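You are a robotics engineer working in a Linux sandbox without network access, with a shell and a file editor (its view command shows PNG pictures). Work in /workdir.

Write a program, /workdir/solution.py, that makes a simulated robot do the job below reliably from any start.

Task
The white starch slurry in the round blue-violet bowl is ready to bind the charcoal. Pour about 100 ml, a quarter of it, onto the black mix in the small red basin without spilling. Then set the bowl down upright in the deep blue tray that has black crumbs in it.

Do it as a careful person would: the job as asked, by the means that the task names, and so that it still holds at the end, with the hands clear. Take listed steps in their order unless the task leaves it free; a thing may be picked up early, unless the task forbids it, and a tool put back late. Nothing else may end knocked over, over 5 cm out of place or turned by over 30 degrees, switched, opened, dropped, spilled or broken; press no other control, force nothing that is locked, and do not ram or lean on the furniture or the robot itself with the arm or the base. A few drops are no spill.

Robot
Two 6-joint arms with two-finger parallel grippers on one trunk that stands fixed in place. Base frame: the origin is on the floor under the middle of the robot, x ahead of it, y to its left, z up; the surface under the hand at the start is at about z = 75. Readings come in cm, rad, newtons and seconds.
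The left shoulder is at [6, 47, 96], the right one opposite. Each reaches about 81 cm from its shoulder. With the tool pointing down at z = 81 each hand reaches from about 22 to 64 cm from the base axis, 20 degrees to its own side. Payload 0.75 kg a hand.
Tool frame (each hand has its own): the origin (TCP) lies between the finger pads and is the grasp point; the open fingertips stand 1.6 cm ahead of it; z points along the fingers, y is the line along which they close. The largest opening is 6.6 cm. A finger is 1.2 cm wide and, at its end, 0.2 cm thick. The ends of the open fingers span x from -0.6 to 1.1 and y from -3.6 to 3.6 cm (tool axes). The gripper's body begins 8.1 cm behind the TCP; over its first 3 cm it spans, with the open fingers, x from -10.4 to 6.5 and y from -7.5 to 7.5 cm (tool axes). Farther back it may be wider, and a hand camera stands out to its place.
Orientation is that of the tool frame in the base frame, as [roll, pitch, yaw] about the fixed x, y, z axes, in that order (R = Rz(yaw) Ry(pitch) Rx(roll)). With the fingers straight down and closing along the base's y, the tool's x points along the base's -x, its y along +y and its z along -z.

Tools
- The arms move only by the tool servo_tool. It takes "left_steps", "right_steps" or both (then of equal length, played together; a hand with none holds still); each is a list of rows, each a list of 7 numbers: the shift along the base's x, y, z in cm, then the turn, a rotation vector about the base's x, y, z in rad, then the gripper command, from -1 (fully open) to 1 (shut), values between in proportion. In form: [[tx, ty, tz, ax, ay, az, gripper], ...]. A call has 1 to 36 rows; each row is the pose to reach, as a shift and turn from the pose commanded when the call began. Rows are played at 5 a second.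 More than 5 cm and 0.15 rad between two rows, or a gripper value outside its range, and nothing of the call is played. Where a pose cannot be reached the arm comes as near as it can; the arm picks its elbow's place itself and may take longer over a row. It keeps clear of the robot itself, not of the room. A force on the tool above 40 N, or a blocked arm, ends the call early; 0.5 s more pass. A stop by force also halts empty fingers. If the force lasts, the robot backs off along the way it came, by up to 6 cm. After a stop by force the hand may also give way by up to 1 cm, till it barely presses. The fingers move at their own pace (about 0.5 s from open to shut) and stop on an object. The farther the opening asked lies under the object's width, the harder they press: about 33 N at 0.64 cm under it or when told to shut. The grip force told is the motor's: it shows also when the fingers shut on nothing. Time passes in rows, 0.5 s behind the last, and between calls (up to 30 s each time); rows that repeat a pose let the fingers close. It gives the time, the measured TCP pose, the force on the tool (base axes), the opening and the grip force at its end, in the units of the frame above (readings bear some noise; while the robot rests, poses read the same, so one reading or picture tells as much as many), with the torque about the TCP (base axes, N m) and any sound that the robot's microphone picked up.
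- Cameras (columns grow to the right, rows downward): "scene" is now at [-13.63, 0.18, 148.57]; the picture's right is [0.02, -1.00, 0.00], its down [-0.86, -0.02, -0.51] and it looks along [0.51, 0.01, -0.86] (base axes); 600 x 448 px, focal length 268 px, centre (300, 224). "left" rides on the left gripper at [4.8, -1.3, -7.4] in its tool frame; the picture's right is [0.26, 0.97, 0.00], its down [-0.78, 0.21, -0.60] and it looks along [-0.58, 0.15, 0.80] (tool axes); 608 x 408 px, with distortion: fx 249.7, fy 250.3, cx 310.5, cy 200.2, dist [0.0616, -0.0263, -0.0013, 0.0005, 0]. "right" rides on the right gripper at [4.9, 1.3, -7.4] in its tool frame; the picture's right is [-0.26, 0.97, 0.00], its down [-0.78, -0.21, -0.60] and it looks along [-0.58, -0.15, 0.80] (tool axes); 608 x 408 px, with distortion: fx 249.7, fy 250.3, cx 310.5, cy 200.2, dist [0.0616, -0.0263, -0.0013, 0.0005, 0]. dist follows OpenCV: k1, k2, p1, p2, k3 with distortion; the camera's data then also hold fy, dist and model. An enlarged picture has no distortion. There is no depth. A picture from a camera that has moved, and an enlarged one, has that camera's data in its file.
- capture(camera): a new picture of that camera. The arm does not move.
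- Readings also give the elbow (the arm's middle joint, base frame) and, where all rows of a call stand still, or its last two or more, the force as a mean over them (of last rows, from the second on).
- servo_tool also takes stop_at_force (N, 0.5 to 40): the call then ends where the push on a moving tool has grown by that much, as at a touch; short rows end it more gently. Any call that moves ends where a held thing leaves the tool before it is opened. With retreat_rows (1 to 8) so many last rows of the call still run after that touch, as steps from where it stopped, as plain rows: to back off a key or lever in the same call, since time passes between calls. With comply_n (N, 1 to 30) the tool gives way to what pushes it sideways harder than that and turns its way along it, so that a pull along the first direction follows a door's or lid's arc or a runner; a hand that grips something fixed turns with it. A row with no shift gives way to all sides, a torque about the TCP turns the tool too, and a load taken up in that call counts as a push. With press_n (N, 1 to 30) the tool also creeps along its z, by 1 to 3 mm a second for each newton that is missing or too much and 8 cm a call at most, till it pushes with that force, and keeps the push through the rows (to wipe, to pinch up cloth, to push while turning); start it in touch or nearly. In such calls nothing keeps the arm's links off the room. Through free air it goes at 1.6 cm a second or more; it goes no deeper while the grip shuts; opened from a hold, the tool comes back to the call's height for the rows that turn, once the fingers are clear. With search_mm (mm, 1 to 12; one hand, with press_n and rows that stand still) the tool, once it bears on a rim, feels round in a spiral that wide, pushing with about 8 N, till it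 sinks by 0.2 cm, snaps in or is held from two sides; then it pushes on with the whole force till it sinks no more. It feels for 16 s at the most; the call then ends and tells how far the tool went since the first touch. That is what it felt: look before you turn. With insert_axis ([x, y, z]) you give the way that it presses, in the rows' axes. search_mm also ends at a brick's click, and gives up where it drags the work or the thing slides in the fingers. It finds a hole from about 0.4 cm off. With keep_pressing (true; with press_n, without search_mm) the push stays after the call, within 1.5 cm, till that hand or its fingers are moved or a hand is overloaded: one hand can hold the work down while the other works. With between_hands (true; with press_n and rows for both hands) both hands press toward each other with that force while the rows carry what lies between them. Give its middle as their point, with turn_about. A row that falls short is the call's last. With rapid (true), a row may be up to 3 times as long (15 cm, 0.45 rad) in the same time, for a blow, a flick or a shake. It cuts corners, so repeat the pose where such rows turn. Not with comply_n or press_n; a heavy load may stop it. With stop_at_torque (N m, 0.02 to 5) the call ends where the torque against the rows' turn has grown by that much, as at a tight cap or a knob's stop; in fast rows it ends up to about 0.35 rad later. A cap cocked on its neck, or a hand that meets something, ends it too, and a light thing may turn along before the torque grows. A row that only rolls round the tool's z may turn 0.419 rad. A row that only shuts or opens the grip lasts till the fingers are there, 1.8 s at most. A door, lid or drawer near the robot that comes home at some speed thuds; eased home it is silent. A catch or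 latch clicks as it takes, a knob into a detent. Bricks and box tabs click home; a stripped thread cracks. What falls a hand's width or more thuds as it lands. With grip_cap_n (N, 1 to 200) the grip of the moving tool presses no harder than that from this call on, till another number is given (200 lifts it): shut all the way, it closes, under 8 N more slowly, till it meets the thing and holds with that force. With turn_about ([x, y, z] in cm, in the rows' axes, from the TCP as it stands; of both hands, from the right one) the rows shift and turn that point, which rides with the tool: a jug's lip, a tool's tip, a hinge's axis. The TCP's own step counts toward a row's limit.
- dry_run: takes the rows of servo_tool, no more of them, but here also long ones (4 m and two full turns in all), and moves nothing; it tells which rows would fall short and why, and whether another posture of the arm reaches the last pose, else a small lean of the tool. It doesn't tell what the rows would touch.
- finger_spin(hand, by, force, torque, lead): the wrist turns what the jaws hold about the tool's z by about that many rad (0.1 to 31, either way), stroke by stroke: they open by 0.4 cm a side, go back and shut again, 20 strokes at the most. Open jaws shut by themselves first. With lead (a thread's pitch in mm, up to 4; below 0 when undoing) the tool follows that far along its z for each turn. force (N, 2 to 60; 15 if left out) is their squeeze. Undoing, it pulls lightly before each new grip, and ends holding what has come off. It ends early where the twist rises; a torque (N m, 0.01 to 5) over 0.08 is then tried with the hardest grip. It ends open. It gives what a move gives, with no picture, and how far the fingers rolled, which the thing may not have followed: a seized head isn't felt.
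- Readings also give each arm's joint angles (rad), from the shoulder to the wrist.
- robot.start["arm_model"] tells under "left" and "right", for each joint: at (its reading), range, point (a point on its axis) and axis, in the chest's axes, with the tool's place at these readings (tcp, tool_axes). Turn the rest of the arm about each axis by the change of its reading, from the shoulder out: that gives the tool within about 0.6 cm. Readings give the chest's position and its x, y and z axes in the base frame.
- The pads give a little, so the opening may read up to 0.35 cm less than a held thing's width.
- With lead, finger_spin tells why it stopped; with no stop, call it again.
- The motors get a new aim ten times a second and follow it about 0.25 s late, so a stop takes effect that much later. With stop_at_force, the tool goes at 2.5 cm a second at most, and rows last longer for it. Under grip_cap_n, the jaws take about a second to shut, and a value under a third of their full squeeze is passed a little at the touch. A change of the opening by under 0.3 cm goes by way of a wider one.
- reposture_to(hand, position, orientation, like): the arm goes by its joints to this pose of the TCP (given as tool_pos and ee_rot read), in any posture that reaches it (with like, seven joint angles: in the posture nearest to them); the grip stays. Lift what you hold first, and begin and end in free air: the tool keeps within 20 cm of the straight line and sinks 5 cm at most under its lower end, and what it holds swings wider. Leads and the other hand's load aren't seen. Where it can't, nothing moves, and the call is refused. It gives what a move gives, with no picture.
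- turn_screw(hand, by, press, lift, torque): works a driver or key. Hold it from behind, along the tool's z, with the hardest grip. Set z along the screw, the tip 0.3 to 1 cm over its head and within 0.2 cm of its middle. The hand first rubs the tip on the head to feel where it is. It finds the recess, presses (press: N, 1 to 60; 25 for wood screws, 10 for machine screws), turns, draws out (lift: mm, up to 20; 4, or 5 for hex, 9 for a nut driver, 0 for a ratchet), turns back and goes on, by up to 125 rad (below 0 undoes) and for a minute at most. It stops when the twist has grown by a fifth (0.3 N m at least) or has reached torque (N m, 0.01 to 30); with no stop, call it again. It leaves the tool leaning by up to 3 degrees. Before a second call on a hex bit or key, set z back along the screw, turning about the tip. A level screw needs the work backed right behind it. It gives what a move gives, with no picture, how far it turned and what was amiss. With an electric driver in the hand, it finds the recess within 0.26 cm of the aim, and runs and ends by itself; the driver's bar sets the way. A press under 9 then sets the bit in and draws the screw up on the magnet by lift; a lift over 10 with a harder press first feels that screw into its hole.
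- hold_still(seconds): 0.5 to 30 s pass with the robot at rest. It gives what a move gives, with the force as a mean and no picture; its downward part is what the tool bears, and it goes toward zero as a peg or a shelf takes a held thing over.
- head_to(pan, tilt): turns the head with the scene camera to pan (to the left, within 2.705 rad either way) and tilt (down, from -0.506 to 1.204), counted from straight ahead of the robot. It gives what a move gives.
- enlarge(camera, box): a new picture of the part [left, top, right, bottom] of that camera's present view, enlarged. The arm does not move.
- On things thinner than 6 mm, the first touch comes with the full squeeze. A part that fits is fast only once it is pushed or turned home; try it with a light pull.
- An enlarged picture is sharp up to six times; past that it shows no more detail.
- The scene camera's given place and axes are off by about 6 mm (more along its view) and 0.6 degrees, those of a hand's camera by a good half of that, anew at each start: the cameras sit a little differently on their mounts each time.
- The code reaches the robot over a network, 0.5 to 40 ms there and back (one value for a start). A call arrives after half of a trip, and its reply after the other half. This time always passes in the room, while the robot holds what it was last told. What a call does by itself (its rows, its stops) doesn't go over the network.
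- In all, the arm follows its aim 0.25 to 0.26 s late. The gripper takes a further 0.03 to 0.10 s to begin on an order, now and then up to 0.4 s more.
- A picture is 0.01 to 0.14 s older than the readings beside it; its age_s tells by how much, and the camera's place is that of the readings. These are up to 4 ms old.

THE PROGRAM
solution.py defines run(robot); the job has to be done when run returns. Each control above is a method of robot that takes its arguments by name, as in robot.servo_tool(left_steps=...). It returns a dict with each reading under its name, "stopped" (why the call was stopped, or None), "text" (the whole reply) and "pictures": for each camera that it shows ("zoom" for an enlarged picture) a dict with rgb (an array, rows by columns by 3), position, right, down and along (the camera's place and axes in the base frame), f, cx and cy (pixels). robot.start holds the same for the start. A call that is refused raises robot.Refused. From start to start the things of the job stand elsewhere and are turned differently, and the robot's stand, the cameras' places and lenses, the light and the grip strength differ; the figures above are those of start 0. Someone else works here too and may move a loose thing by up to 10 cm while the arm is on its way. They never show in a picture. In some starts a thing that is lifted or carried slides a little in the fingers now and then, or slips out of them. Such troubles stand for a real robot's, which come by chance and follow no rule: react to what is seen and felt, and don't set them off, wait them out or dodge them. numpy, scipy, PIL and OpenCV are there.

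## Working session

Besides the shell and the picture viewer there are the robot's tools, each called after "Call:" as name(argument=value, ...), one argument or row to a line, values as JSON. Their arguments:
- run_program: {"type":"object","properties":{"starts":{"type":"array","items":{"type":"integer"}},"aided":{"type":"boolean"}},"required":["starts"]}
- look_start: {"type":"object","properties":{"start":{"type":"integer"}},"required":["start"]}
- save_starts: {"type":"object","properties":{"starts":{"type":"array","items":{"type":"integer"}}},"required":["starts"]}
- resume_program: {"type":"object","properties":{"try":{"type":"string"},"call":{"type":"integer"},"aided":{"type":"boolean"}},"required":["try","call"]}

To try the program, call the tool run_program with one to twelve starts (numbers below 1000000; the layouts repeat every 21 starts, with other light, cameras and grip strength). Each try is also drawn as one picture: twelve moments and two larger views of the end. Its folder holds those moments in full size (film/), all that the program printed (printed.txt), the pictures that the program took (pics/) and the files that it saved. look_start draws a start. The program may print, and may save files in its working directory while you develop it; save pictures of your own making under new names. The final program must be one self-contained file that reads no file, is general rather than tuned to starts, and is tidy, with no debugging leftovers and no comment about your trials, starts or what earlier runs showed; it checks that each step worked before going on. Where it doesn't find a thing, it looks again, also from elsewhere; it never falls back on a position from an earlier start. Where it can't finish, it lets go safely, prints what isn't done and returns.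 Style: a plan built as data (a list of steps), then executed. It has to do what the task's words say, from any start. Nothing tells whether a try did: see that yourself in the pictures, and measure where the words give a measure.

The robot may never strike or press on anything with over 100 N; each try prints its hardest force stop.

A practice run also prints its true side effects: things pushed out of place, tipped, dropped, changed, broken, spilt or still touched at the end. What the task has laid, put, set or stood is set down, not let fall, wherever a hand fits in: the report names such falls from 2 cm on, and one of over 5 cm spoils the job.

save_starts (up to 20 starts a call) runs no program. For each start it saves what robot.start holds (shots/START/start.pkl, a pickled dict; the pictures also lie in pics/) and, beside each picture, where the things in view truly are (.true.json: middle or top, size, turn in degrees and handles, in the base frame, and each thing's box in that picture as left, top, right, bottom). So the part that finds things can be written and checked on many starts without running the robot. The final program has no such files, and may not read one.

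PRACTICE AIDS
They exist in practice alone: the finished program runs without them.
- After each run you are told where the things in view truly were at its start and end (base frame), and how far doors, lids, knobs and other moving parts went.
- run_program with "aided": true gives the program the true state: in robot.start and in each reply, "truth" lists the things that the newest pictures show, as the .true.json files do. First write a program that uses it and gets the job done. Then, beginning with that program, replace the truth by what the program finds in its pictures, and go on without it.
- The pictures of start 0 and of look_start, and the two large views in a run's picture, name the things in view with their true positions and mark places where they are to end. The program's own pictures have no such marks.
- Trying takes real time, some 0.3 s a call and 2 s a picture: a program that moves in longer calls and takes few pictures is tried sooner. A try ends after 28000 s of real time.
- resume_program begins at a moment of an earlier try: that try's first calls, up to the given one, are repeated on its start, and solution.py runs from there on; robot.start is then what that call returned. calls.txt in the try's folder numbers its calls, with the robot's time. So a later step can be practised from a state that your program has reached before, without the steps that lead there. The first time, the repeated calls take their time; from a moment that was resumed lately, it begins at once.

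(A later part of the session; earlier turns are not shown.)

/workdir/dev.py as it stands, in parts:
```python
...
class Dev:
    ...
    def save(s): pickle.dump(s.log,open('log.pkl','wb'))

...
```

```bash
cd /workdir && cat src/b_vision.py
```

```text
# ---------------------------------------------------------------- pictures

Outline = namedtuple("Outline", "points along tube")
Sighting = namedtuple("Sighting", "pose seen")
AROUND = np.array([heading(a) for a in range(0, 360, 3)])


def circle(radius, tube):
    return Outline(radius * AROUND, np.cross(UP, AROUND), tube)


def rounded_rectangle(half, corner, tube):
    points, outward = [], []
    for quarter in range(4):
        out, along = heading(90 * quarter), heading(90 * quarter + 90)
        reach, length = half[quarter % 2], half[1 - quarter % 2] - corner
        for s in np.arange(-length, length, 0.9):
            points.append(reach * out + s * along)
            outward.append(out)
        for a in (15, 45, 75):
            outward.append(heading(90 * quarter + a))
            points.append((reach - corner) * out + length * along + corner * outward[-1])
    return Outline(np.array(points), np.cross(UP, outward), tube)


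BOWL_RIM = circle(RIM_RADIUS, RIM_TUBE)
BASIN_RIM = circle(BASIN_RADIUS, BASIN_TUBE)
TRAY_RIM = rounded_rectangle(TRAY_HALF, TRAY_CORNER, TRAY_TUBE)


class View:
    """A picture, its camera, and maps of the colours that tell the things apart."""

    def __init__(self, picture, correction=np.eye(4)):
        axes = Rotation.from_matrix([picture["right"], picture["down"], picture["along"]]).as_matrix()
        self.axes = axes @ correction[:3, :3].T
        self.eye = place(correction, picture["position"])
        self.focal = np.array([picture["f"], picture.get("fy", picture["f"])])
        self.centre = np.array([picture["cx"], picture["cy"]])
        self.distortion = picture.get("dist", np.zeros(5))
        r, g, b = cv2.split(np.asarray(picture["rgb"], np.float32))
        self.size = np.array(r.shape[::-1])
        blue = b - np.maximum(r, g)
        self.violet = np.maximum(blue - 2.5 * np.maximum(g - r - 0.06 * b, 0), 0)
        self.azure = np.maximum(np.minimum(b - 2 * r, 3 * (g - r)), 0)
        self.grey = np.minimum(np.minimum(r, g), b)
        self.pale = 255 * np.clip(1 - blue / (b + 20), 0, 1)
        self.red = 255 * np.clip((r - 1.25 * g) / (0.3 * r + 3), 0, 1) * (r > 1.3 * b)
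        self.neutral = (255 - self.red) * (blue < 0.3 * b + 5)
        self.dim = -60 * np.log(0.25 * r + 0.75 * g + 8)

    def project(self, points):
        d = (np.asarray(points) - self.eye) @ self.axes.T
        x, y = np.moveaxis(d[..., :2] / np.maximum(d[..., 2:], 0.5), -1, 0)
        k1, k2, p1, p2, k3 = self.distortion
        r2 = np.minimum(x * x + y * y, 2.5)
        k = 1 + r2 * (k1 + r2 * (k2 + r2 * k3))
        return np.stack([x * k + 2 * p1 * x * y + p2 * (r2 + 2 * x * x),
                         y * k + 2 * p2 * x * y + p1 * (r2 + 2 * y * y)], -1) * self.focal + self.centre

    def sample(self, image, points):
        """Values of a map at a 2-D array of points; NaN outside the picture."""
        uv = (self.project(points) - 0.5).astype(np.float32)
        return cv2.remap(image, uv[..., 0], uv[..., 1], cv2.INTER_LINEAR,
                         borderMode=cv2.BORDER_CONSTANT, borderValue=np.nan)

    def pixel(self, point):
        """Size of a pixel at this point."""
        return np.linalg.norm(point - self.eye) / self.focal[0]

    def silhouette(self, outline, pose):
        """Outer edge of a tubular rim as seen from here, and the directions across that edge."""
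        points = place(pose, outline.points)
        across = unit(np.cross(points - self.eye, outline.along @ pose[:3, :3].T))
        across *= np.sign(np.sum(across * (points - pose[:3, 3])))
        return points + outline.tube * across, across

    def edges(self, image, points, across, reach, least):
        """Offsets across the outline to where the map falls most steeply, and which are clear."""
        blur = max(0.08, 0.8 * self.pixel(points.mean(axis=0)), reach / 8)
        step = blur / 2
        offsets = np.arange(-reach - 2 * step, reach + 2.5 * step, step)
        profile = self.sample(image, points[:, None] + offsets[:, None] * across[:, None])
        fall = np.nan_to_num(-5 * gaussian_filter1d(profile, 2, axis=1, order=1, mode="nearest"))
        best = np.argmax((fall * (1 - 0.4 * (offsets / reach) ** 2))[:, 1:-1], axis=1) + 1
        before, peak, after = (fall[np.arange(len(points)), best + k] for k in (-1, 0, 1))
        fine = np.clip(0.5 * (before - after) / np.minimum(before - 2 * peak + after, -1e-6), -1, 1)
        return offsets[best] + step * fine, (peak > least) & (peak >= before) & (peak >= after)

    def contrast(self, image, points, across, width, cap):
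        """How well the map falls across each of several outlines, from 0 to 1."""
        fall = self.sample(image, points - width * across) - self.sample(image, points + width * across)
        return np.clip(np.nan_to_num(fall) / cap, -0.3, 1).mean(axis=-1)

    def plan(self, image, xs, ys, height):
        """The map as it lies on a level plane."""
        grid = np.stack(np.broadcast_arrays(xs[:, None], ys[None, :], height), -1)
        return np.nan_to_num(self.sample(image, grid))


def fit_outline(view, image, outline, pose, free, reaches=(1.2, 0.6, 0.3), least=20):
    """Move an outline onto the edges of a map. free: which of x, y, z and the three turns may change."""
    free, seen = list(free), 0.0
    for reach in reaches:
        reach = max(reach, 2.5 * view.pixel(pose[:3, 3]))
        points, across = view.silhouette(outline, pose)
        offsets, clear = view.edges(image, points, across, reach, least)
        if clear.sum() < 15:
            return Sighting(pose, 0.0)
        arms = (points - pose[:3, 3]) @ pose[:3, :3]
        slopes = np.hstack([across, np.cross(arms, across @ pose[:3, :3]) / 10])[clear][:, free]
        fit = least_squares(lambda x: np.r_[slopes @ x - offsets[clear], 0.02 * x], np.zeros(len(free)),
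                            loss="cauchy", f_scale=0.15 * reach)
        change = np.zeros(6)
        change[free] = fit.x
        pose = frame(pose[:3, 3] + change[:3], pose[:3, :3] @ Rotation.from_rotvec(change[3:] / 10).as_matrix())
        seen = np.sum(np.abs(fit.fun[:-len(free)]) < 0.3 * reach) / len(points)
    return Sighting(pose, seen)


def slide_onto(view, image, outline, pose, span, cap, level=False):
    """Slide an outline, level or else across the line of sight, to where it matches best."""
    points, across = view.silhouette(outline, pose)
    plane = facing(pose[:3, 3], UP if level else unit(pose[:3, 3] - view.eye), view.axes[0])
    steps = np.arange(-span, span + 0.01, 0.3)
    shifts = (steps[:, None, None] * plane[:3, 0] + steps[None, :, None] * plane[:3, 1]).reshape(-1, 3)
    score = view.contrast(image, points[::2] + shifts[:, None], across[::2], 0.3, cap)
    return frame(shifts[np.argmax(score)]) @ pose


def track_bowl(view, guess, span=3.0):
    """Fit the bowl's place and tilt near a guess."""
    guess = slide_onto(view, view.violet, BOWL_RIM, guess, span, 80)
    return fit_outline(view, view.violet, BOWL_RIM, guess, range(5), (1.6, 1.0, 0.6, 0.3, 0.3))


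def measure_slurry(view, bowl):
    """Millilitres in a bowl that is about level, from the slurry's edge on the far wall; None if unclear."""
    ways = AROUND @ bowl[:3, :3].T
    inward = np.linalg.inv(bowl)

    def shore(level):
        depth = np.full(len(ways), -level)
        for _ in range(4):
            radius = np.interp(depth, WALL_DEPTH, WALL_RADIUS)
            depth = (radius * ways[:, 2] - level) / bowl[2, 2]
        points = bowl[:3, 3] + radius[:, None] * ways - depth[:, None] * bowl[:3, 2]
        return points, unit(np.cross(points - view.eye, np.cross(UP, ways)))

    points, across = shore(-7.5)
    side = np.sign(np.sum(across * ways))
    local, eye = place(inward, points), place(inward, view.eye)
    exits = local + (eye - local) * (local[:, 2] / (local[:, 2] - eye[2]))[:, None]
    shown = np.linalg.norm(exits, axis=1) < RIM_RADIUS - 1.6
    levels = np.arange(-9.0, -5.0, 0.1)
    scores = view.contrast(view.pale, np.array([shore(v)[0][shown] for v in levels]), side * across[shown], 0.15, 120)
    level = levels[np.argmax(scores)]
    for _ in range(3):
        points, across = shore(level)
        offsets, clear = view.edges(view.pale, points, side * across, 0.35, 30)
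        rate = np.sum((shore(level + 0.1)[0] - points) * side * across, axis=1) / 0.1
        use = shown & clear & (rate > 0.4)
        if use.sum() < 15:
            return None
        level += np.median(offsets[use] / rate[use])
    return slurry_volume(tilt_of(bowl), level)


CELL = 0.5
TABLE_XS, TABLE_YS = np.arange(5, 95, CELL), np.arange(-85, 75, CELL)


def band_mean(plan, half, corner, low, high, yaw=0.0, cell=CELL):
    """Mean of a plan over a band from low to high outside a rounded rectangle, at every place."""
    n = int((np.hypot(*half) + high) / cell) + 1
    steps = cell * np.arange(-n, n + 1)
    grid = np.stack(np.meshgrid(steps, steps, indexing="ij"), -1) @ turn("z", yaw)[:2, :2]
    distance = box_distance(grid, half, corner)
    kernel = ((distance >= low) & (distance <= high)).astype(np.float32)
    return cv2.filter2D(plan.astype(np.float32), -1, kernel / kernel.sum(), borderType=cv2.BORDER_CONSTANT)


def ring_mean(plan, inner, outer, cell=CELL):
    return band_mean(plan, np.array([inner, inner]), inner, 0, outer - inner, cell=cell)


def peak(score, xs, ys, height, yaw=0.0):
    i, j = np.unravel_index(np.argmax(score), score.shape)
    return Sighting(frame([xs[i], ys[j], height], turn("z", yaw)), float(score[i, j]))


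def spot_bowl(view):
    """A violet ring with white inside it, anywhere on the table."""
    height = TABLE + RIM_HEIGHT
    violet = np.minimum(view.plan(view.violet, TABLE_XS, TABLE_YS, height) / 90, 1)
    white = ring_mean(view.plan(view.grey, TABLE_XS, TABLE_YS, TABLE + 2.5) > 100, 0.1, 7)
    ring = ring_mean(violet, 9.8, 11.0) - ring_mean(violet, 11.9, 13.0)
    return peak(ring * np.minimum(0.5 + white, 1), TABLE_XS, TABLE_YS, height)


def spot_basin(view):
    """A black or grey patch of the mix's size with red all round it, inside a rim darker than the table."""
    neutral, red = (view.plan(image, TABLE_XS, TABLE_YS, TABLE + MIX_HEIGHT) / 255 for image in (view.neutral, view.red))
    score = ring_mean(neutral, 0.1, 4.5) * ring_mean(red, 7.0, 9.0) ** 2
    mix = peak(score, TABLE_XS, TABLE_YS, TABLE + BASIN_HEIGHT)
    return Sighting(slide_onto(view, view.dim, BASIN_RIM, mix.pose, 3.0, 15, level=True), mix.seen)


def spot_tray(view):
    """A large azure rectangle at any turn."""
    height = TABLE + TRAY_HEIGHT
    azure = np.minimum(view.plan(view.azure, TABLE_XS, TABLE_YS, height) / 70, 1)
    return max((peak(band_mean(azure, TRAY_HALF, TRAY_CORNER, -1.5, 0, yaw)
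                     - band_mean(azure, TRAY_HALF, TRAY_CORNER, 1, 2.5, yaw), TABLE_XS, TABLE_YS, height, yaw)
                for yaw in range(0, 180, 5)), key=lambda sighting: sighting.seen)


def track_basin(view, guess, span=3.0):
    guess = slide_onto(view, view.dim, BASIN_RIM, guess, span, 15, level=True)
    return fit_outline(view, view.dim, BASIN_RIM, guess, (0, 1), (0.5, 0.3), 6)


def track_tray(view, guess):
    return fit_outline(view, view.azure, TRAY_RIM, guess, (0, 1, 2, 5), (2.0, 1.2, 0.6, 0.4))


def spot_pipe(view, tray):
    """The thin bright ring of the pipe's upper end, standing somewhere in the tray."""
    cell, height = 0.1, tray[2, 3] - TRAY_HEIGHT + PIPE_TOP
    xs, ys = (tray[k, 3] + np.arange(-21, 21, cell) for k in (0, 1))
    grey = view.plan(view.grey, xs, ys, height)
    ridge = np.minimum(cv2.morphologyEx(grey, cv2.MORPH_TOPHAT, np.ones((7, 7))) / 35, 1)
    beside = np.maximum(ring_mean(ridge, 1.2, 1.55, cell), ring_mean(ridge, 2.4, 2.75, cell))
    score = ring_mean(ridge, 1.87, 2.07, cell) - beside
    grid = np.stack(np.broadcast_arrays(xs[:, None], ys[None, :], height), -1)
    inside = box_distance(place(np.linalg.inv(tray), grid), TRAY_FLOOR_HALF, 1.0) < 0
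    return peak(score * inside, xs, ys, height)
```

```bash
cd /workdir && cat src/c_robot.py src/e_plan.py src/z_dev.py
```

```text
# ---------------------------------------------------------------- the robot

class Trouble(Exception):
    """A step did not work out; the hands are to be freed and the plan made anew."""


JOINTS = [0, 1, 3, 4, 5, 6]
JOINT_PLAY = np.array([4, 17, 8, 4, 5, 4]) * 1e-3   # how far friction holds each joint behind its command
WIDEST = 6.6
FINGERS_DOWN = np.diag([-1.0, 1.0, -1.0])


class Arm:
    """Kinematics of one arm, and joint paths turned into servo rows that lead the joints' friction."""

    def __init__(self, start, side):
        model, chest = start["arm_model"][side], np.array(start["chest position"])
        self.side, self.sign = side, 1 if side == "left" else -1
        self.home = np.array(model["at"])[JOINTS]
        self.limits = np.array(model["range"])[JOINTS]
        self.pivots = np.array(model["point"])[JOINTS] + chest
        self.axes = unit(np.array(model["axis"])[JOINTS])
        self.tool = frame(model["tcp"] + chest, Rotation.from_matrix(np.transpose(model["tool_axes"])).as_matrix())
        self.shoulder = self.pivots[1]
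        self.command, self.lead = self.home.copy(), np.zeros(6)
        self.opening = WIDEST
        self.read(start)

    def read(self, reply):
        self.angles = np.array(reply[self.side + "_joint angles"])[JOINTS]
        self.width = reply[self.side + "_gripper_width"]
        self.pose = self.forward(self.angles)[0]

    def forward(self, angles):
        """Tool pose and Jacobian at these joint angles."""
        chain, axes, pivots = np.eye(4), np.empty((6, 3)), np.empty((6, 3))
        turns = Rotation.from_rotvec(self.axes * (angles - self.home)[:, None]).as_matrix()
        for k, rotation in enumerate(turns):
            axes[k], pivots[k] = chain[:3, :3] @ self.axes[k], place(chain, self.pivots[k])
            chain = chain @ frame(self.pivots[k] - rotation @ self.pivots[k], rotation)
        pose = chain @ self.tool
        return pose, np.vstack([np.cross(axes, pose[:3, 3] - pivots).T, axes.T])

    def solve(self, pose, angles):
        """Joint angles for a pose, found from a nearby posture; None if it is out of reach."""
        weights = np.repeat([1.0, 20.0], 3)
        low, high = self.limits.T
        for _ in range(30):
            reached, jacobian = self.forward(angles)
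            error = np.concatenate(difference(reached, pose)) * weights
            if np.linalg.norm(error) < 0.02:
                return angles
            jacobian = jacobian * weights[:, None]
            step = np.linalg.solve(jacobian.T @ jacobian + 0.1 * np.eye(6), jacobian.T @ error)
            angles = np.clip(angles + step * min(1, 0.4 / np.abs(step).max()), low + 0.05, high - 0.05)
        return None

    def posture(self, pose):
        """Joint angles for a pose with the elbow up and the wrist bent down; None if there are none."""
        way = pose[:3, 3] - 20 * pose[:3, 2] - self.shoulder
        seed = np.array([-self.sign * np.arctan2(way[1], way[0]), 0.2, 1.5, 0.0, 1.2, 0.0])
        reached, jacobian = self.forward(seed)
        seed[5] = difference(reached, pose)[1] @ jacobian[3:, 5]
        angles = self.solve(pose, seed)
        return angles if angles is not None and angles[4] > 0.2 else None

    def trace(self, poses, angles):
        """Joint angles along a run of poses; None if any is out of reach."""
        path = []
        for pose in poses:
            angles = self.solve(pose, angles)
            if angles is None or angles[4] < 0.12:
                return None
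            path.append(angles)
        return path

    def commands(self, path):
        """Joint commands that take the joints along a path from where they stand."""
        lead, commands = self.lead, []
        for before, angles in zip([self.angles] + list(path), path):
            lead = np.clip(lead + 5 * (angles - before), -JOINT_PLAY, JOINT_PLAY)
            commands.append(self.command + angles - self.angles + lead - self.lead)
        return commands + commands[-1:] * 2

    def rows(self, commands):
        origin = self.forward(self.command)[0]
        return [[*map(float, np.concatenate(difference(origin, self.forward(command)[0]))), 1 - 2 * self.opening / WIDEST]
                for command in commands]

    def moved(self, command, reply):
        """Keep track of the command and of how far it is ahead of the joints."""
        before = self.angles
        self.read(reply)
        if reply["stopped"]:
            self.command, self.lead = self.angles.copy(), np.zeros(6)
        else:
            self.lead = np.clip(self.lead + command - self.command - (self.angles - before), -JOINT_PLAY, JOINT_PLAY)
            self.command = command


def ease(count):
    return (1 - np.cos(np.linspace(0, np.pi, max(int(np.ceil(count)), 3) + 1)[1:])) / 2


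def line(a, b, speed):
    """Poses, one for each row, from a to b at a mean speed in cm/s, starting and ending gently."""
    shift, spin = difference(a, b)
    length = max(np.linalg.norm(shift), 30 * np.linalg.norm(spin))
    return [blend(a, b, share) for share in ease(5 * length / speed + 2)]


class Body:
    """Both arms and the cameras."""

    def __init__(self, robot):
        self.robot = robot
        self.arms = {side: Arm(robot.start, side) for side in ("left", "right")}
        self.scene, self.correction = None, np.eye(4)

    def play(self, paths):
        """Run joint paths of equal length, given per arm."""
        commands = {arm: arm.commands(path) for arm, path in paths.items()}
        count = len(next(iter(commands.values())))
        for first in range(0, count, 36):
            parts = {arm: run[first:first + 36] for arm, run in commands.items()}
            reply = self.robot.servo_tool(**{arm.side + "_steps": arm.rows(part) for arm, part in parts.items()})
            for arm, part in parts.items():
                arm.moved(part[-1], reply)
            if reply["stopped"]:
                raise Trouble(f"the arm was stopped: {reply['stopped']}")

    def follow(self, arm, poses):
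        path = arm.trace(poses, arm.angles)
        if path is None:
            raise Trouble(f"the way is out of the {arm.side} arm's reach")
        self.play({arm: path})

    def move(self, arm, pose, speed):
        self.follow(arm, line(arm.pose, pose, speed))

    def swing(self, goals):
        """Take empty hands through free air to these joint angles."""
        count = max(np.abs((goal - arm.angles) * [1.3, 1.3, 1, 0.7, 0.7, 0.6]).max() for arm, goal in goals.items()) / 0.055
        self.play({arm: [arm.angles + share * (goal - arm.angles) for share in ease(count)]
                   for arm, goal in goals.items()})

    def set_fingers(self, arm, *openings):
        """Open or shut the fingers by way of these openings, with the arm still."""
        rows = []
        for arm.opening in openings:
            rows += arm.rows([arm.command] * 3)
        arm.moved(arm.command, self.robot.servo_tool(**{arm.side + "_steps": rows}))

    def wait(self, seconds):
        reply = self.robot.hold_still(seconds=seconds)
        for arm in self.arms.values():
            arm.read(reply)

    def turn_head(self, pan, tilt):
        self.robot.head_to(pan=pan, tilt=tilt)
        self.correction = np.eye(4)

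    def overview(self):
        self.scene = self.robot.capture(camera="scene")["pictures"]["scene"]
        return View(self.scene, self.correction)

    def close_up(self, point, radius):
        """An enlarged scene picture of the ball of this radius about a point."""
        whole = View(self.scene, self.correction)
        half = radius * whole.focal[0] / ((point - whole.eye) @ whole.axes[2]) * whole.size / whole.size[1]
        half = np.minimum(half, whole.size / 2)
        middle = np.clip(whole.project(point), half, whole.size - half)
        reply = self.robot.enlarge(camera="scene", box=[*map(float, middle - half), *map(float, middle + half)])
        return View(reply["pictures"]["zoom"], self.correction)

    def hand_view(self, arm):
        return View(self.robot.capture(camera=arm.side)["pictures"][arm.side])


# ---------------------------------------------------------------- the plan

Step = namedtuple("Step", "what action arguments", defaults=[()])

LOOK = [Step("look over the table", Job.survey)]
POUR = [Step("grip the rim with the left hand", Job.take, ("left",)),
        Step("lift the bowl", Job.lift),
        Step("pour over the basin", Job.pour),
        Step("put the bowl back on the table", Job.put_back),
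        Step("let go", Job.let_go),
        Step("read the level", Job.survey)]
STOW = [Step("grip the rim with the right hand", Job.take, ("right",)),
        Step("lift the bowl", Job.lift),
        Step("set the bowl in the tray", Job.put_in_tray),
        Step("let go", Job.let_go),
        Step("look at the result", Job.survey),
        Step("check", Job.check_result)]


def run(robot):
    job = Job(robot)
    for step in LOOK + POUR + STOW:
        note("==", step.what)
        step.action(job, *step.arguments)


# ---- development harness
import pickle as _pk, traceback as _tb, builtins as _bi
_log = open("notes.txt", "w")
_state = dict(t=0.0, n=0, truth={}, pics=[])
def note(*a):
    f = lambda v: np.array2string(np.asarray(v, float), precision=2, suppress_small=True, separator=",") if isinstance(v, (np.ndarray, float, np.floating)) else str(v)
    extra = ""
    b = _state["truth"].get("purple mixing bowl")
    if a[0] in ("held", "level") and b: extra = f" || true {b['centre']} tilt {b['tilt']}"
    _log.write(f"{_state['t']:6.1f} #{_state['n']} " + " ".join(map(f, a)) + extra + "\n"); _log.flush()
class _Spy:
    def __init__(s, r): s._r = r; s.start = r.start; s.Refused = r.Refused
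    def __getattr__(s, k):
        def call(**kw):
            o = getattr(s._r, k)(**kw); _state["n"] += 1; _state["t"] = o.get("time_s", _state["t"])
            for t in o.get("truth") or []: _state["truth"][t["name"]] = t
            if o.get("stopped"): note("STOPPED", o["stopped"], o["text"][:300])
            if "sound" in o.get("text", "") or "heard" in o.get("text", ""): note("SOUND", [l for l in o["text"].splitlines() if "sound" in l or "heard" in l])
            for c, p in o.get("pictures", {}).items(): _state["pics"].append(dict(n=_state["n"], t=_state["t"], cam=c, pic=p, truth=o.get("truth")))
            return o
        return call
_run = run
def run(robot):
    try: _run(_Spy(robot))
    except Exception: note(_tb.format_exc()); print("CRASH", _tb.format_exc().splitlines()[-1])
    _pk.dump(_state["pics"], open("pics.pkl", "wb"))
```

```bash
cd /workdir && cat src/d_job.py
```

```text
# ---------------------------------------------------------------- the job

FULL_ML, DOSE_ML, SHORT_ML = 400.0, 100.0, 12.0
GRIP_LEAN = 25.0                                  # the fingers lie along the wall and the flared lip
GRIP = frame([0, 9.65, -2.5], turn("x", -GRIP_LEAN) @ FINGERS_DOWN)
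GRIPS = (GRIP, GRIP @ frame(rotation=turn("z", 180)))
AJAR, RELEASE = 4.6, 3.2                          # finger openings on the way to the rim and off it
HOLDING_WIDTH = (0.25, 1.4)
POUR_CLEARANCE = 10.5                             # of the bowl's foot above the table, over the basin
POUR_HEAD, POUR_SECONDS = 0.0, 8.0
HEAD_POSES = [(0.0, 0.9), (0.3, 0.8), (-0.3, 0.8), (0.0, 1.15)]

Pour = namedtuple("Pour", "aim way")


def back(pose, distance):
    """A tool pose drawn back along the fingers."""
    return pose @ frame([0, 0, -distance])


def raised(pose, height):
    return frame(height * UP) @ pose


def upright(centre, way, height=0.0):
    """The bowl standing level with its foot this far above the table, gripped on the side `way`."""
    return facing([centre[0], centre[1], TABLE + RIM_HEIGHT + height], UP, way)


def tipped(basin, pour, tilt):
    """The bowl tilted over the basin; from upright over its middle, the lip draws back to the aim."""
    rotation = facing(basin[:3, 3], UP, pour.way)[:3, :3] @ turn("x", tilt)
    lip, foot = np.array([0, -RIM_RADIUS - RIM_TUBE, 0]), np.array([0, -FOOT_RADIUS, -RIM_HEIGHT])
    centre = basin[:3, 3] + pour.aim + pour.way * (1.5 - 0.25 * max(30 - tilt, 0)) - rotation @ lip
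    centre[2] = TABLE + POUR_CLEARANCE - (rotation @ foot)[2]
    return frame(centre, rotation)


def brimming_tilt(volume):
    """The tilt at which the bowl keeps just this much."""
    tilts = np.arange(70.0, 30.0, -0.5)
    kept = [slurry_volume(t, RIM_TUBE + POUR_HEAD - RIM_RADIUS * np.sin(np.radians(t))) for t in tilts]
    return float(np.interp(volume, kept, tilts))


def hand_points(opening):
    """Points on the fingers' backs and the gripper's body, in the tool frame."""
    fingers = [[x, side * (opening / 2 + thick), z] for side in (1, -1) for x in (-1, 1)
               for thick, z in ((0.3, 1.6), (1.2, 0), (2.1, -1.5), (3, -3), (3.7, -4.5), (3.7, -6.5))]
    body = [[x, y, -8.1] for x in np.linspace(-10.4, 6.5, 8) for y in np.linspace(-7.5, 7.5, 7)]
    return np.array(fingers + body)


def rim_gap(points, outline, pose):
    rim = place(pose, outline.points)
    return np.linalg.norm(points[:, None] - rim[None], axis=-1).min() - outline.tube


class Job:
    """What is known of the table, and the steps that work on it."""

    def __init__(self, robot):
        self.body = Body(robot)
        self.bowl = self.basin = self.tray = self.pipe = None
        self.holder = self.grip = None      # the arm at the bowl, and its tool's pose in the bowl's frame
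        self.rest = None                    # where the bowl last stood
        self.full = None                    # the first reading of the level, in ml
        self.poured, self.tilt_reached, self.pours = 0.0, None, 0

    # ---- looking

    def survey(self):
        """With the hands out of the way, find all things and read the slurry's level."""
        self.park()
        for pan, tilt in HEAD_POSES:
            self.body.turn_head(pan, tilt)
            missing = [name for name, find in (("bowl", self.find_standing_bowl), ("basin", self.find_basin),
                                               ("tray", self.find_tray)) if not find()]
            if not missing:
                return
        raise Trouble("not found: " + ", ".join(missing))

    def find_standing_bowl(self):
        guess = spot_bowl(self.body.overview())
        if guess.seen < 0.3:
            return False
        view = self.body.close_up(guess.pose[:3, 3] - UP, 11.5)
        bowl = track_bowl(view, guess.pose)
        level = measure_slurry(view, bowl.pose) if bowl.seen > 0.7 else None
        if level is None:
            return False
        error = TABLE + RIM_HEIGHT - bowl.pose[2, 3]
        self.body.correction = raised(self.body.correction, error)
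        self.bowl = self.rest = raised(bowl.pose, error)
        self.full = self.full or level
        self.poured = self.full - level
        note("level", level, self.poured, tilt_of(self.bowl), error)
        return True

    def find_basin(self):
        guess = spot_basin(self.body.overview())
        return guess.seen > 0.45 and self.check_basin(guess.pose)

    def check_basin(self, guess):
        basin = track_basin(self.body.close_up(guess[:3, 3], 12), guess)
        note("basin", basin.pose[:3, 3], basin.seen)
        if basin.seen > 0.4:
            self.basin = basin.pose
        return basin.seen > 0.4

    def find_tray(self):
        guess = spot_tray(self.body.overview())
        return guess.seen > 0.35 and self.check_tray(guess.pose)

    def check_tray(self, guess):
        """Fit the tray near a guess. The pipe, where it is hidden, keeps its place in the tray."""
        view = self.body.close_up(guess[:3, 3], 21)
        tray = track_tray(view, guess)
        if tray.seen < 0.35:
            note("tray unseen", tray.seen)
            return False
        pipe = spot_pipe(view, tray.pose)
        note("tray", tray.pose[:3, 3], tray.seen, "pipe", pipe.pose[:3, 3], pipe.seen)
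        if pipe.seen > 0.35:
            self.pipe = pipe.pose[:3, 3]
        elif self.pipe is not None:
            self.pipe = place(tray.pose @ np.linalg.inv(self.tray), self.pipe)
        self.tray = tray.pose
        return True

    def see_held_bowl(self):
        """Measure where the bowl is, and with that how it lies in the hand."""
        arm = self.holder
        self.check_hold()
        guess = arm.pose @ np.linalg.inv(self.grip)
        view = self.body.close_up(guess[:3, 3], 14)
        for span in (3.0, 7.0):
            bowl = track_bowl(view, guess, span)
            if bowl.seen > 0.3:
                self.bowl = facing(bowl.pose[:3, 3], bowl.pose[:3, 2], arm.pose[:3, 3] - bowl.pose[:3, 3])
                self.grip = np.linalg.inv(self.bowl) @ arm.pose
                note("held", self.bowl[:3, 3], "tilt", tilt_of(self.bowl), "seen", bowl.seen, "grip", self.grip[:3, 3], np.degrees(difference(self.nominal, self.grip)[1]), "w", arm.width)
                return view
        raise Trouble("the bowl is not to be seen in the hand")

    def check_hold(self):
        if not HOLDING_WIDTH[0] < self.holder.width < HOLDING_WIDTH[1]:
            raise Trouble("the fingers do not hold the rim")

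    # ---- choosing

    def hand_room(self, tool, opening):
        """Least gap between the hand and the other things, at the rim and on the way there."""
        points = np.vstack([place(back(tool, d), hand_points(opening)) for d in (0, 2, 4)])
        gaps = [rim_gap(points, BASIN_RIM, self.basin), rim_gap(points, TRAY_RIM, self.tray)]
        if self.pipe is not None:
            away = points - self.pipe
            gaps.append(np.hypot(np.maximum(np.hypot(*away.T[:2]) - PIPE_RADIUS, 0), np.maximum(away[:, 2], 0)).min())
        return min(gaps)

    def stance_cost(self, arm, bowl, grip, opening):
        """How awkward it is to hold the bowl at this place; inf if it can't be done."""
        tool = bowl @ grip
        room = self.hand_room(tool, opening)
        angles = arm.posture(tool) if room > 0.8 else None
        if angles is None or arm.trace([back(tool, 10), raised(tool, 15)], angles) is None:
            return np.inf
        to_camera = unit((self.body.scene["position"] - bowl[:3, 3]) * [1, 1, 0])
        return (2 * max(3 - room, 0) + 4 * max(0.8 - angles[2], 0) + 6 * max(0.55 - angles[4], 0)
                + 0.5 * abs(angles[3]) + max(abs(angles[5]) - 1.2, 0) + 3 * max(bowl[:3, 1] @ to_camera, 0) ** 2)

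    def choose_way(self, arm, centre, grip, opening, height=0.0):
        """The best side to hold the bowl by at this place, with its cost."""
        ways = [heading(a) for a in range(0, 360, 10)]
        costs = [self.stance_cost(arm, upright(centre, way, height), grip, opening) for way in ways]
        return min(costs), ways[int(np.argmin(costs))]

    def choose_pour(self):
        """Tip across the scene camera's view if the arm allows; else more from the shoulder's side."""
        arm = self.body.arms["left"]
        homeward = unit((arm.shoulder - self.basin[:3, 3]) * [1, 1, 0])
        for short, bearing, bend in ((1, 90, 0.7), (1.5, 100, 0.6), (2, 110, 0.5), (2.5, 120, 0.4), (2.5, 135, 0.3), (3, 150, 0.15)):
            pour = Pour(short * homeward, heading(bearing))
            tools = [tipped(self.basin, pour, tilt) @ self.grip for tilt in range(0, 51, 10)]
            first = arm.posture(tools[0])
            path = None if first is None else arm.trace(tools, first)
            if path is not None and min(angles[2] for angles in path) > bend:
                note("pour way", short, bearing)
                return pour
        raise Trouble("the basin is out of reach for pouring")

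    def free_spot(self):
        """The place on the table nearest to where the bowl stood that is clear of basin and tray."""
        steps = np.arange(-20, 20.1, 1.0)
        spots = self.rest[:3, 3] + np.array([[x, y, 0] for x in steps for y in steps])
        room = np.minimum(np.linalg.norm((spots - self.basin[:3, 3])[:, :2], axis=1) - BASIN_RADIUS,
                          box_distance(place(np.linalg.inv(self.tray), spots), TRAY_HALF, TRAY_CORNER)) - RIM_RADIUS
        off_middle = np.maximum(box_distance(spots - [43.5, 4, 0], np.array([10, 9]), 0), 0)
        cost = np.linalg.norm(spots - self.rest[:3, 3], axis=1) + 10 * np.maximum(3.5 - room, 0) + 3 * off_middle
        return spots[np.argmin(cost)]

    def tray_spot(self):
        """The place in the tray that leaves the bowl most room between the walls and the pipe."""
        local = np.array([[x, y, 0] for x in np.arange(-10, 10.01, 0.1) for y in np.arange(-5, 5.01, 0.1)])
        spots = place(self.tray, local)
        room = -box_distance(local, TRAY_FLOOR_HALF, 2.0) - FOOT_RADIUS
        if self.pipe is not None:
            room = np.minimum(room, np.linalg.norm((spots - self.pipe)[:, :2], axis=1) - PIPE_RADIUS - RIM_RADIUS - RIM_TUBE)
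        best = np.argmax(room - 0.02 * np.linalg.norm(local, axis=1))
        if room[best] < 0:
            raise Trouble("there is no room for the bowl in the tray")
        note("spot", local[best], room[best])
        return spots[best]

    # ---- moving

    def park(self):
        goals = {arm: arm.posture(frame([16, 62 * arm.sign, 106], FINGERS_DOWN)) for arm in self.body.arms.values()}
        goals = {arm: goal for arm, goal in goals.items() if np.abs(goal - arm.angles).max() > 0.15}
        if goals:
            self.body.swing(goals)

    def carry(self, bowl, speed):
        """Move the held bowl straight to a pose."""
        start = self.holder.pose @ np.linalg.inv(self.grip)
        self.body.follow(self.holder, [pose @ self.grip for pose in line(start, bowl, speed)])
        self.check_hold()

    def take(self, side):
        """Bring the open fingers over the rim, line them up by the hand's camera and shut them."""
        arm, body = self.body.arms[side], self.body
        for _ in range(4):
            self.nominal = grip = GRIP
            cost, way = self.choose_way(arm, self.bowl[:3, 3], grip, AJAR)
            if cost == np.inf:
                raise Trouble(f"the {side} hand can't get at the bowl")
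            note("way", side, np.degrees(np.arctan2(way[1], way[0])), cost)
            tool = upright(self.bowl[:3, 3], way) @ grip
            arm.opening = WIDEST
            body.swing({arm: arm.posture(raised(tool, 15))})
            body.move(arm, back(tool, 9), 10)
            view = body.hand_view(arm)
            seen = track_bowl(view, upright(self.bowl[:3, 3], way), 4.5)
            note("hand sees", seen.pose[:3, 3] - self.bowl[:3, 3], np.degrees(seen.pose[:2, 2]), seen.seen)
            if seen.seen > 0.35:
                break
            body.move(arm, raised(tool, 15), 12)
            self.survey()
        else:
            raise Trouble("the hand's camera does not find the bowl")
        tool = facing(seen.pose[:3, 3], seen.pose[:3, 2], way) @ grip
        arm.opening = AJAR
        self.holder, self.grip = arm, grip
        body.move(arm, back(tool, 5), 8)
        body.move(arm, tool, 5)
        body.move(arm, tool, 5)
        body.set_fingers(arm, 2.0, 0, 0)
        self.see_held_bowl()

    def lift(self):
        """Raise the bowl a little and see that it came along."""
        level = facing(self.bowl[:3, 3], UP, self.bowl[:3, 1])
        self.carry(raised(level, 4.5), 4)
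        self.see_held_bowl()
        if self.bowl[2, 3] - level[2, 3] < 1.0 or tilt_of(self.bowl) > 14:
            raise Trouble("the bowl hangs badly in the fingers")

    def carry_level(self, centre, way, height):
        """Rise to this height above the table if the bowl is lower, then go over to a place."""
        here = self.holder.pose @ np.linalg.inv(self.grip)
        if here[2, 3] < TABLE + RIM_HEIGHT + height - 1:
            self.carry(upright(here[:3, 3], here[:3, 1], height), 7)
        self.carry(upright(centre, way, height), 9)

    def tip(self, pour, start, end, rate):
        """Tilt the bowl over the basin at a rate in degrees a second, from wherever it now is."""
        shift, spin = difference(tipped(self.basin, pour, start) @ self.grip, self.holder.pose)
        tools = []
        for share in ease(5 * abs(end - start) / rate + 2):
            tool = tipped(self.basin, pour, start + share * (end - start)) @ self.grip
            tools.append(frame(tool[:3, 3] + (1 - share) * shift,
                               Rotation.from_rotvec((1 - share) * spin).as_matrix() @ tool[:3, :3]))
        self.body.follow(self.holder, tools)
        self.see_held_bowl()

    def pour(self):
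        """Tilt until the bowl can keep only what is to stay in it, let the rest run, and right it."""
        self.find_basin()
        pour = self.choose_pour()
        over = tipped(self.basin, pour, 0)
        self.carry_level(over[:3, 3], pour.way, POUR_CLEARANCE)
        self.see_held_bowl()
        brim = brimming_tilt(FULL_ML - self.poured)
        goal = brimming_tilt(FULL_ML - DOSE_ML)
        if self.tilt_reached is not None:
            goal += self.tilt_reached - brim
        self.tip(pour, 0, 30, 12)
        if not (self.check_basin(self.basin) or self.find_basin()):
            raise Trouble("the basin is not to be seen under the bowl")
        self.tip(pour, tilt_of(self.bowl), brim - 3, 6)
        self.pours += 1
        self.tip(pour, tilt_of(self.bowl), goal - 1, 2)
        for _ in range(4):
            if tilt_of(self.bowl) > goal - 0.2:
                break
            self.tip(pour, tilt_of(self.bowl), goal, 1)
        note("goal", goal)
        for _ in range(4):
            self.body.wait(POUR_SECONDS / 4)
            self.see_held_bowl()
        self.tilt_reached = tilt_of(self.bowl)
        self.tip(pour, self.tilt_reached, 32, 10)
        self.body.wait(1.5)
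        self.tip(pour, tilt_of(self.bowl), 0, 12)

    def lower(self, centre, way, floor, heights):
        """Let the bowl down by stages, setting it right at each, until it stands on the floor."""
        for height in heights:
            for _ in range(3):
                goal = upright(centre, way, floor + height)
                self.carry(goal, 5)
                self.see_held_bowl()
                if np.linalg.norm((self.bowl - goal)[:2, 3]) < 0.25 + 0.12 * height:
                    break
        for _ in range(3):
            self.carry(upright(centre, way, floor - 1.2), 2.5)
            self.see_held_bowl()
            if self.bowl[2, 3] < TABLE + RIM_HEIGHT + floor + 0.5 and tilt_of(self.bowl) < 3:
                return
        raise Trouble("the bowl does not come to stand")

    def put_back(self):
        self.find_basin()
        self.find_tray()
        centre = self.free_spot()
        cost, way = self.choose_way(self.holder, centre, self.nominal, RELEASE)
        self.carry_level(centre, way, POUR_CLEARANCE)
        self.lower(centre, way, 0, (2.0,))

    def put_in_tray(self):
        self.find_tray()
        centre = self.tray_spot()
        floor = self.tray[2, 3] - TRAY_HEIGHT + TRAY_FLOOR - TABLE
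        cost, way = self.choose_way(self.holder, centre, self.nominal, RELEASE, floor)
        note("way", np.degrees(np.arctan2(way[1], way[0])), cost)
        self.carry_level(centre, way, PIPE_TOP + 2)
        self.see_held_bowl()
        if not (self.check_tray(self.tray) or self.find_tray()):
            raise Trouble("the tray is not to be seen under the bowl")
        self.lower(self.tray_spot(), way, floor, (7.0, 3.0, 1.0))

    def let_go(self):
        arm = self.holder
        self.body.set_fingers(arm, 1.6, RELEASE)
        self.holder = None
        self.body.move(arm, back(arm.pose, 8), 6)
        self.body.move(arm, raised(arm.pose, 8), 12)

    def check_result(self):
        local = place(np.linalg.inv(self.tray), self.bowl[:3, 3])
        note("result", local, tilt_of(self.bowl), self.poured)
```

```bash
cd /workdir && ls runs/ runs/011_start4 runs/011_start4/film && cat runs/011_start4/calls.txt | head -100 && cat mont.py lm.py && cat runs/011_start4/printed.txt
```

```text
runs/:
002_start1
004_start0
005_start0
006_start4
007_start4
008_start4
008_start7
009_start4
010_start0
010_start1
010_start10
010_start11
010_start12
010_start2
010_start3
010_start5
010_start6
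010_start7
010_start8
010_start9
011_start4

runs/011_start4:
calls.txt
film
film.png
notes.txt
pics
pics.pkl
printed.txt
solution.py

runs/011_start4/film:
00_0s.png
01_12s.png
02_21s.png
03_35s.png
04_51s.png
05_71s.png
06_80s.png
07_93s.png
08_107s.png
09_110s.png
10_127s.png
11_137s.png
1 7.8 s servo_tool
2 11.1 s servo_tool
3 12.2 s head_to
4 12.2 s capture
5 12.3 s enlarge
6 12.4 s capture
7 12.4 s enlarge
8 12.5 s capture
9 12.7 s enlarge
10 20.8 s servo_tool
11 21.9 s servo_tool
12 24.0 s servo_tool
13 24.0 s capture
14 26.0 s servo_tool
15 28.4 s servo_tool
16 29.9 s servo_tool
17 32.7 s servo_tool
18 32.7 s enlarge
19 35.3 s servo_tool
20 35.3 s enlarge
21 35.4 s capture
22 35.4 s enlarge
23 38.2 s servo_tool
24 44.1 s servo_tool
25 44.1 s enlarge
26 48.1 s servo_tool
27 48.1 s enlarge
28 48.2 s enlarge
29 51.2 s servo_tool
30 51.2 s enlarge
31 56.0 s servo_tool
32 56.0 s enlarge
33 58.9 s servo_tool
34 59.0 s enlarge
35 60.7 s servo_tool
36 60.8 s enlarge
37 63.3 s hold_still
38 63.4 s enlarge
39 65.9 s hold_still
40 65.9 s enlarge
41 68.5 s hold_still
42 68.5 s enlarge
43 71.1 s hold_still
44 71.1 s enlarge
45 73.9 s servo_tool
46 73.9 s enlarge
47 76.0 s hold_still
48 80.1 s servo_tool
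49 80.1 s enlarge
50 80.2 s capture
51 80.2 s capture
52 80.5 s enlarge
53 86.8 s servo_tool
54 89.8 s servo_tool
55 89.8 s enlarge
56 92.6 s servo_tool
57 92.6 s enlarge
58 94.7 s servo_tool
59 97.5 s servo_tool
60 99.6 s servo_tool
61 107.3 s servo_tool
62 108.5 s servo_tool
63 109.5 s head_to
64 109.5 s capture
65 109.6 s enlarge
66 109.6 s capture
67 109.7 s enlarge
68 109.7 s capture
69 110.0 s enlarge
70 118.0 s servo_tool
71 119.9 s servo_tool
72 122.0 s servo_tool
73 122.1 s capture
74 124.0 s servo_tool
75 126.6 s servo_tool
76 128.1 s servo_tool
77 130.8 s servo_tool
78 130.9 s enlarge
79 133.4 s servo_tool
80 133.4 s enlarge
81 133.5 s capture
82 133.8 s enlarge
83 137.1 s servo_tool
import sys
from PIL import Image
out=sys.argv[1]; n=int(sys.argv[2]); fs=sys.argv[3:]
ims=[Image.open(f).convert('RGB') for f in fs]
w=max(i.width for i in ims);h=max(i.height for i in ims)
W=Image.new('RGB',(w*n,h*((len(ims)+n-1)//n)))
for k,i in enumerate(ims): W.paste(i,((k%n)*w,(k//n)*h))
W.save(out)
import pickle,sys
from PIL import Image,ImageDraw
L=pickle.load(open(f'runs/{sys.argv[1]}/log.pkl','rb'))
n=int(sys.argv[2]); ks=sys.argv[3:]
W=Image.new('RGB',(600*n,448*((len(ks)+n-1)//n)))
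for j,k in enumerate(ks):
    im=Image.fromarray(L[k]['pic']['rgb']); ImageDraw.Draw(im).text((5,5),k,fill=(0,255,0),font_size=20); W.paste(im,(600*(j%n),448*(j//n)))
W.save('m.png')
CRASH <run_path>.Trouble: the way is out of the right arm's reach
```

View /workdir/runs/011_start4/film.png

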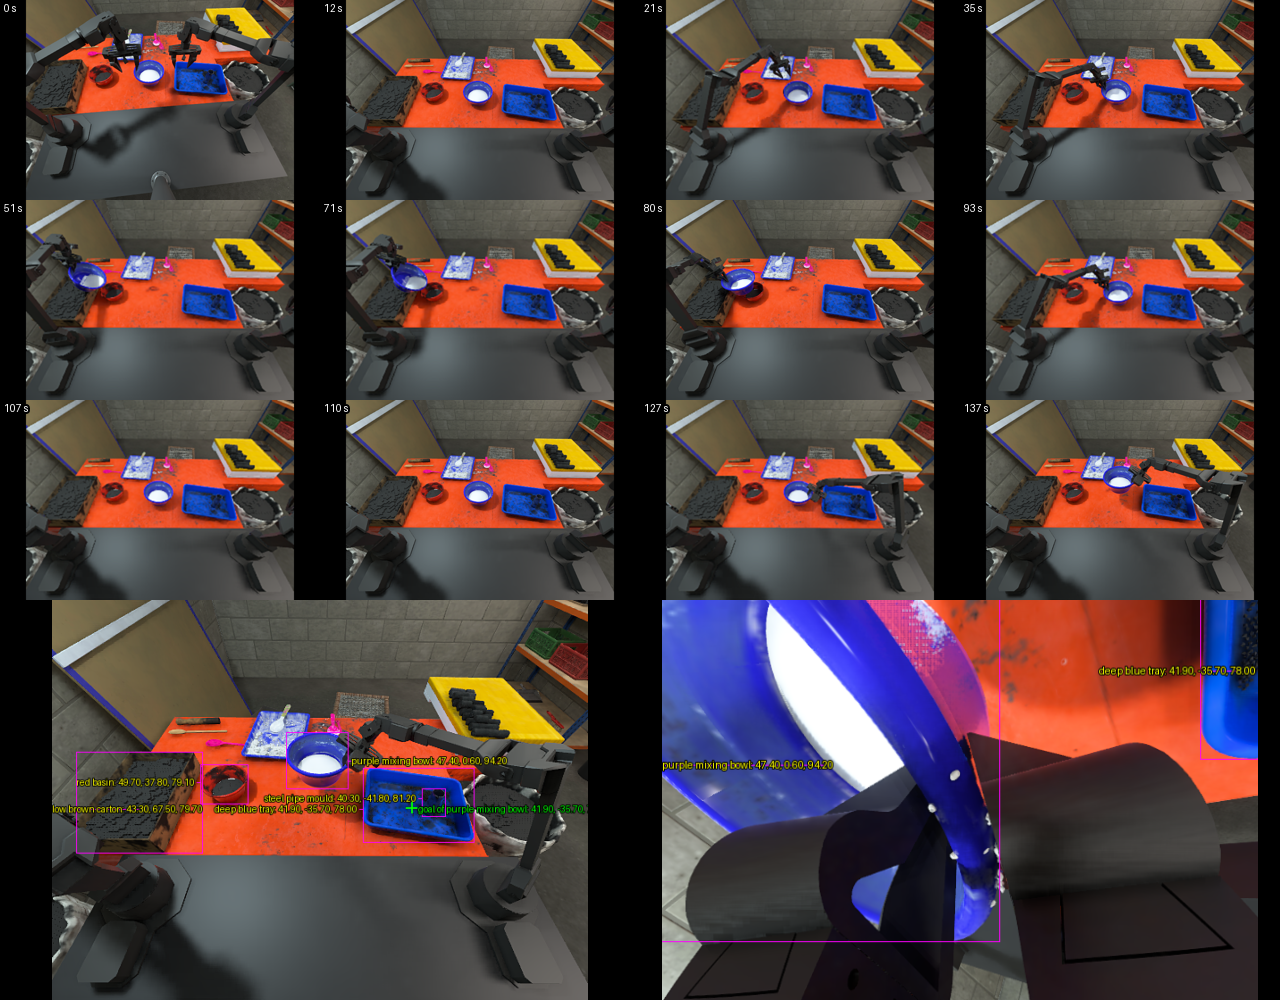

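```bash
cd /workdir && cat > pm.py <<'E'
import pickle,sys,glob
from PIL import Image,ImageDraw
L=pickle.load(open(glob.glob(f'runs/{sys.argv[1]}*/pics.pkl')[0],'rb'))
n=int(sys.argv[2]); ks=[int(k) for k in sys.argv[3:]]
D={p['n']:p for p in L}
W=Image.new('RGB',(608*n,448*((len(ks)+n-1)//n)))
for j,k in enumerate(ks):
    im=Image.fromarray(D[k]['pic']['rgb']); ImageDraw.Draw(im).text((5,5),f"#{k} {D[k]['t']:.1f}s",fill=(0,255,0),font_size=20); W.paste(im,(608*(j%n),448*(j//n)))
W.save('m.png')
E
python3 pm.py 011 3 30 32 34 36 38 40 42 44 46
```

```text
(no output)
```

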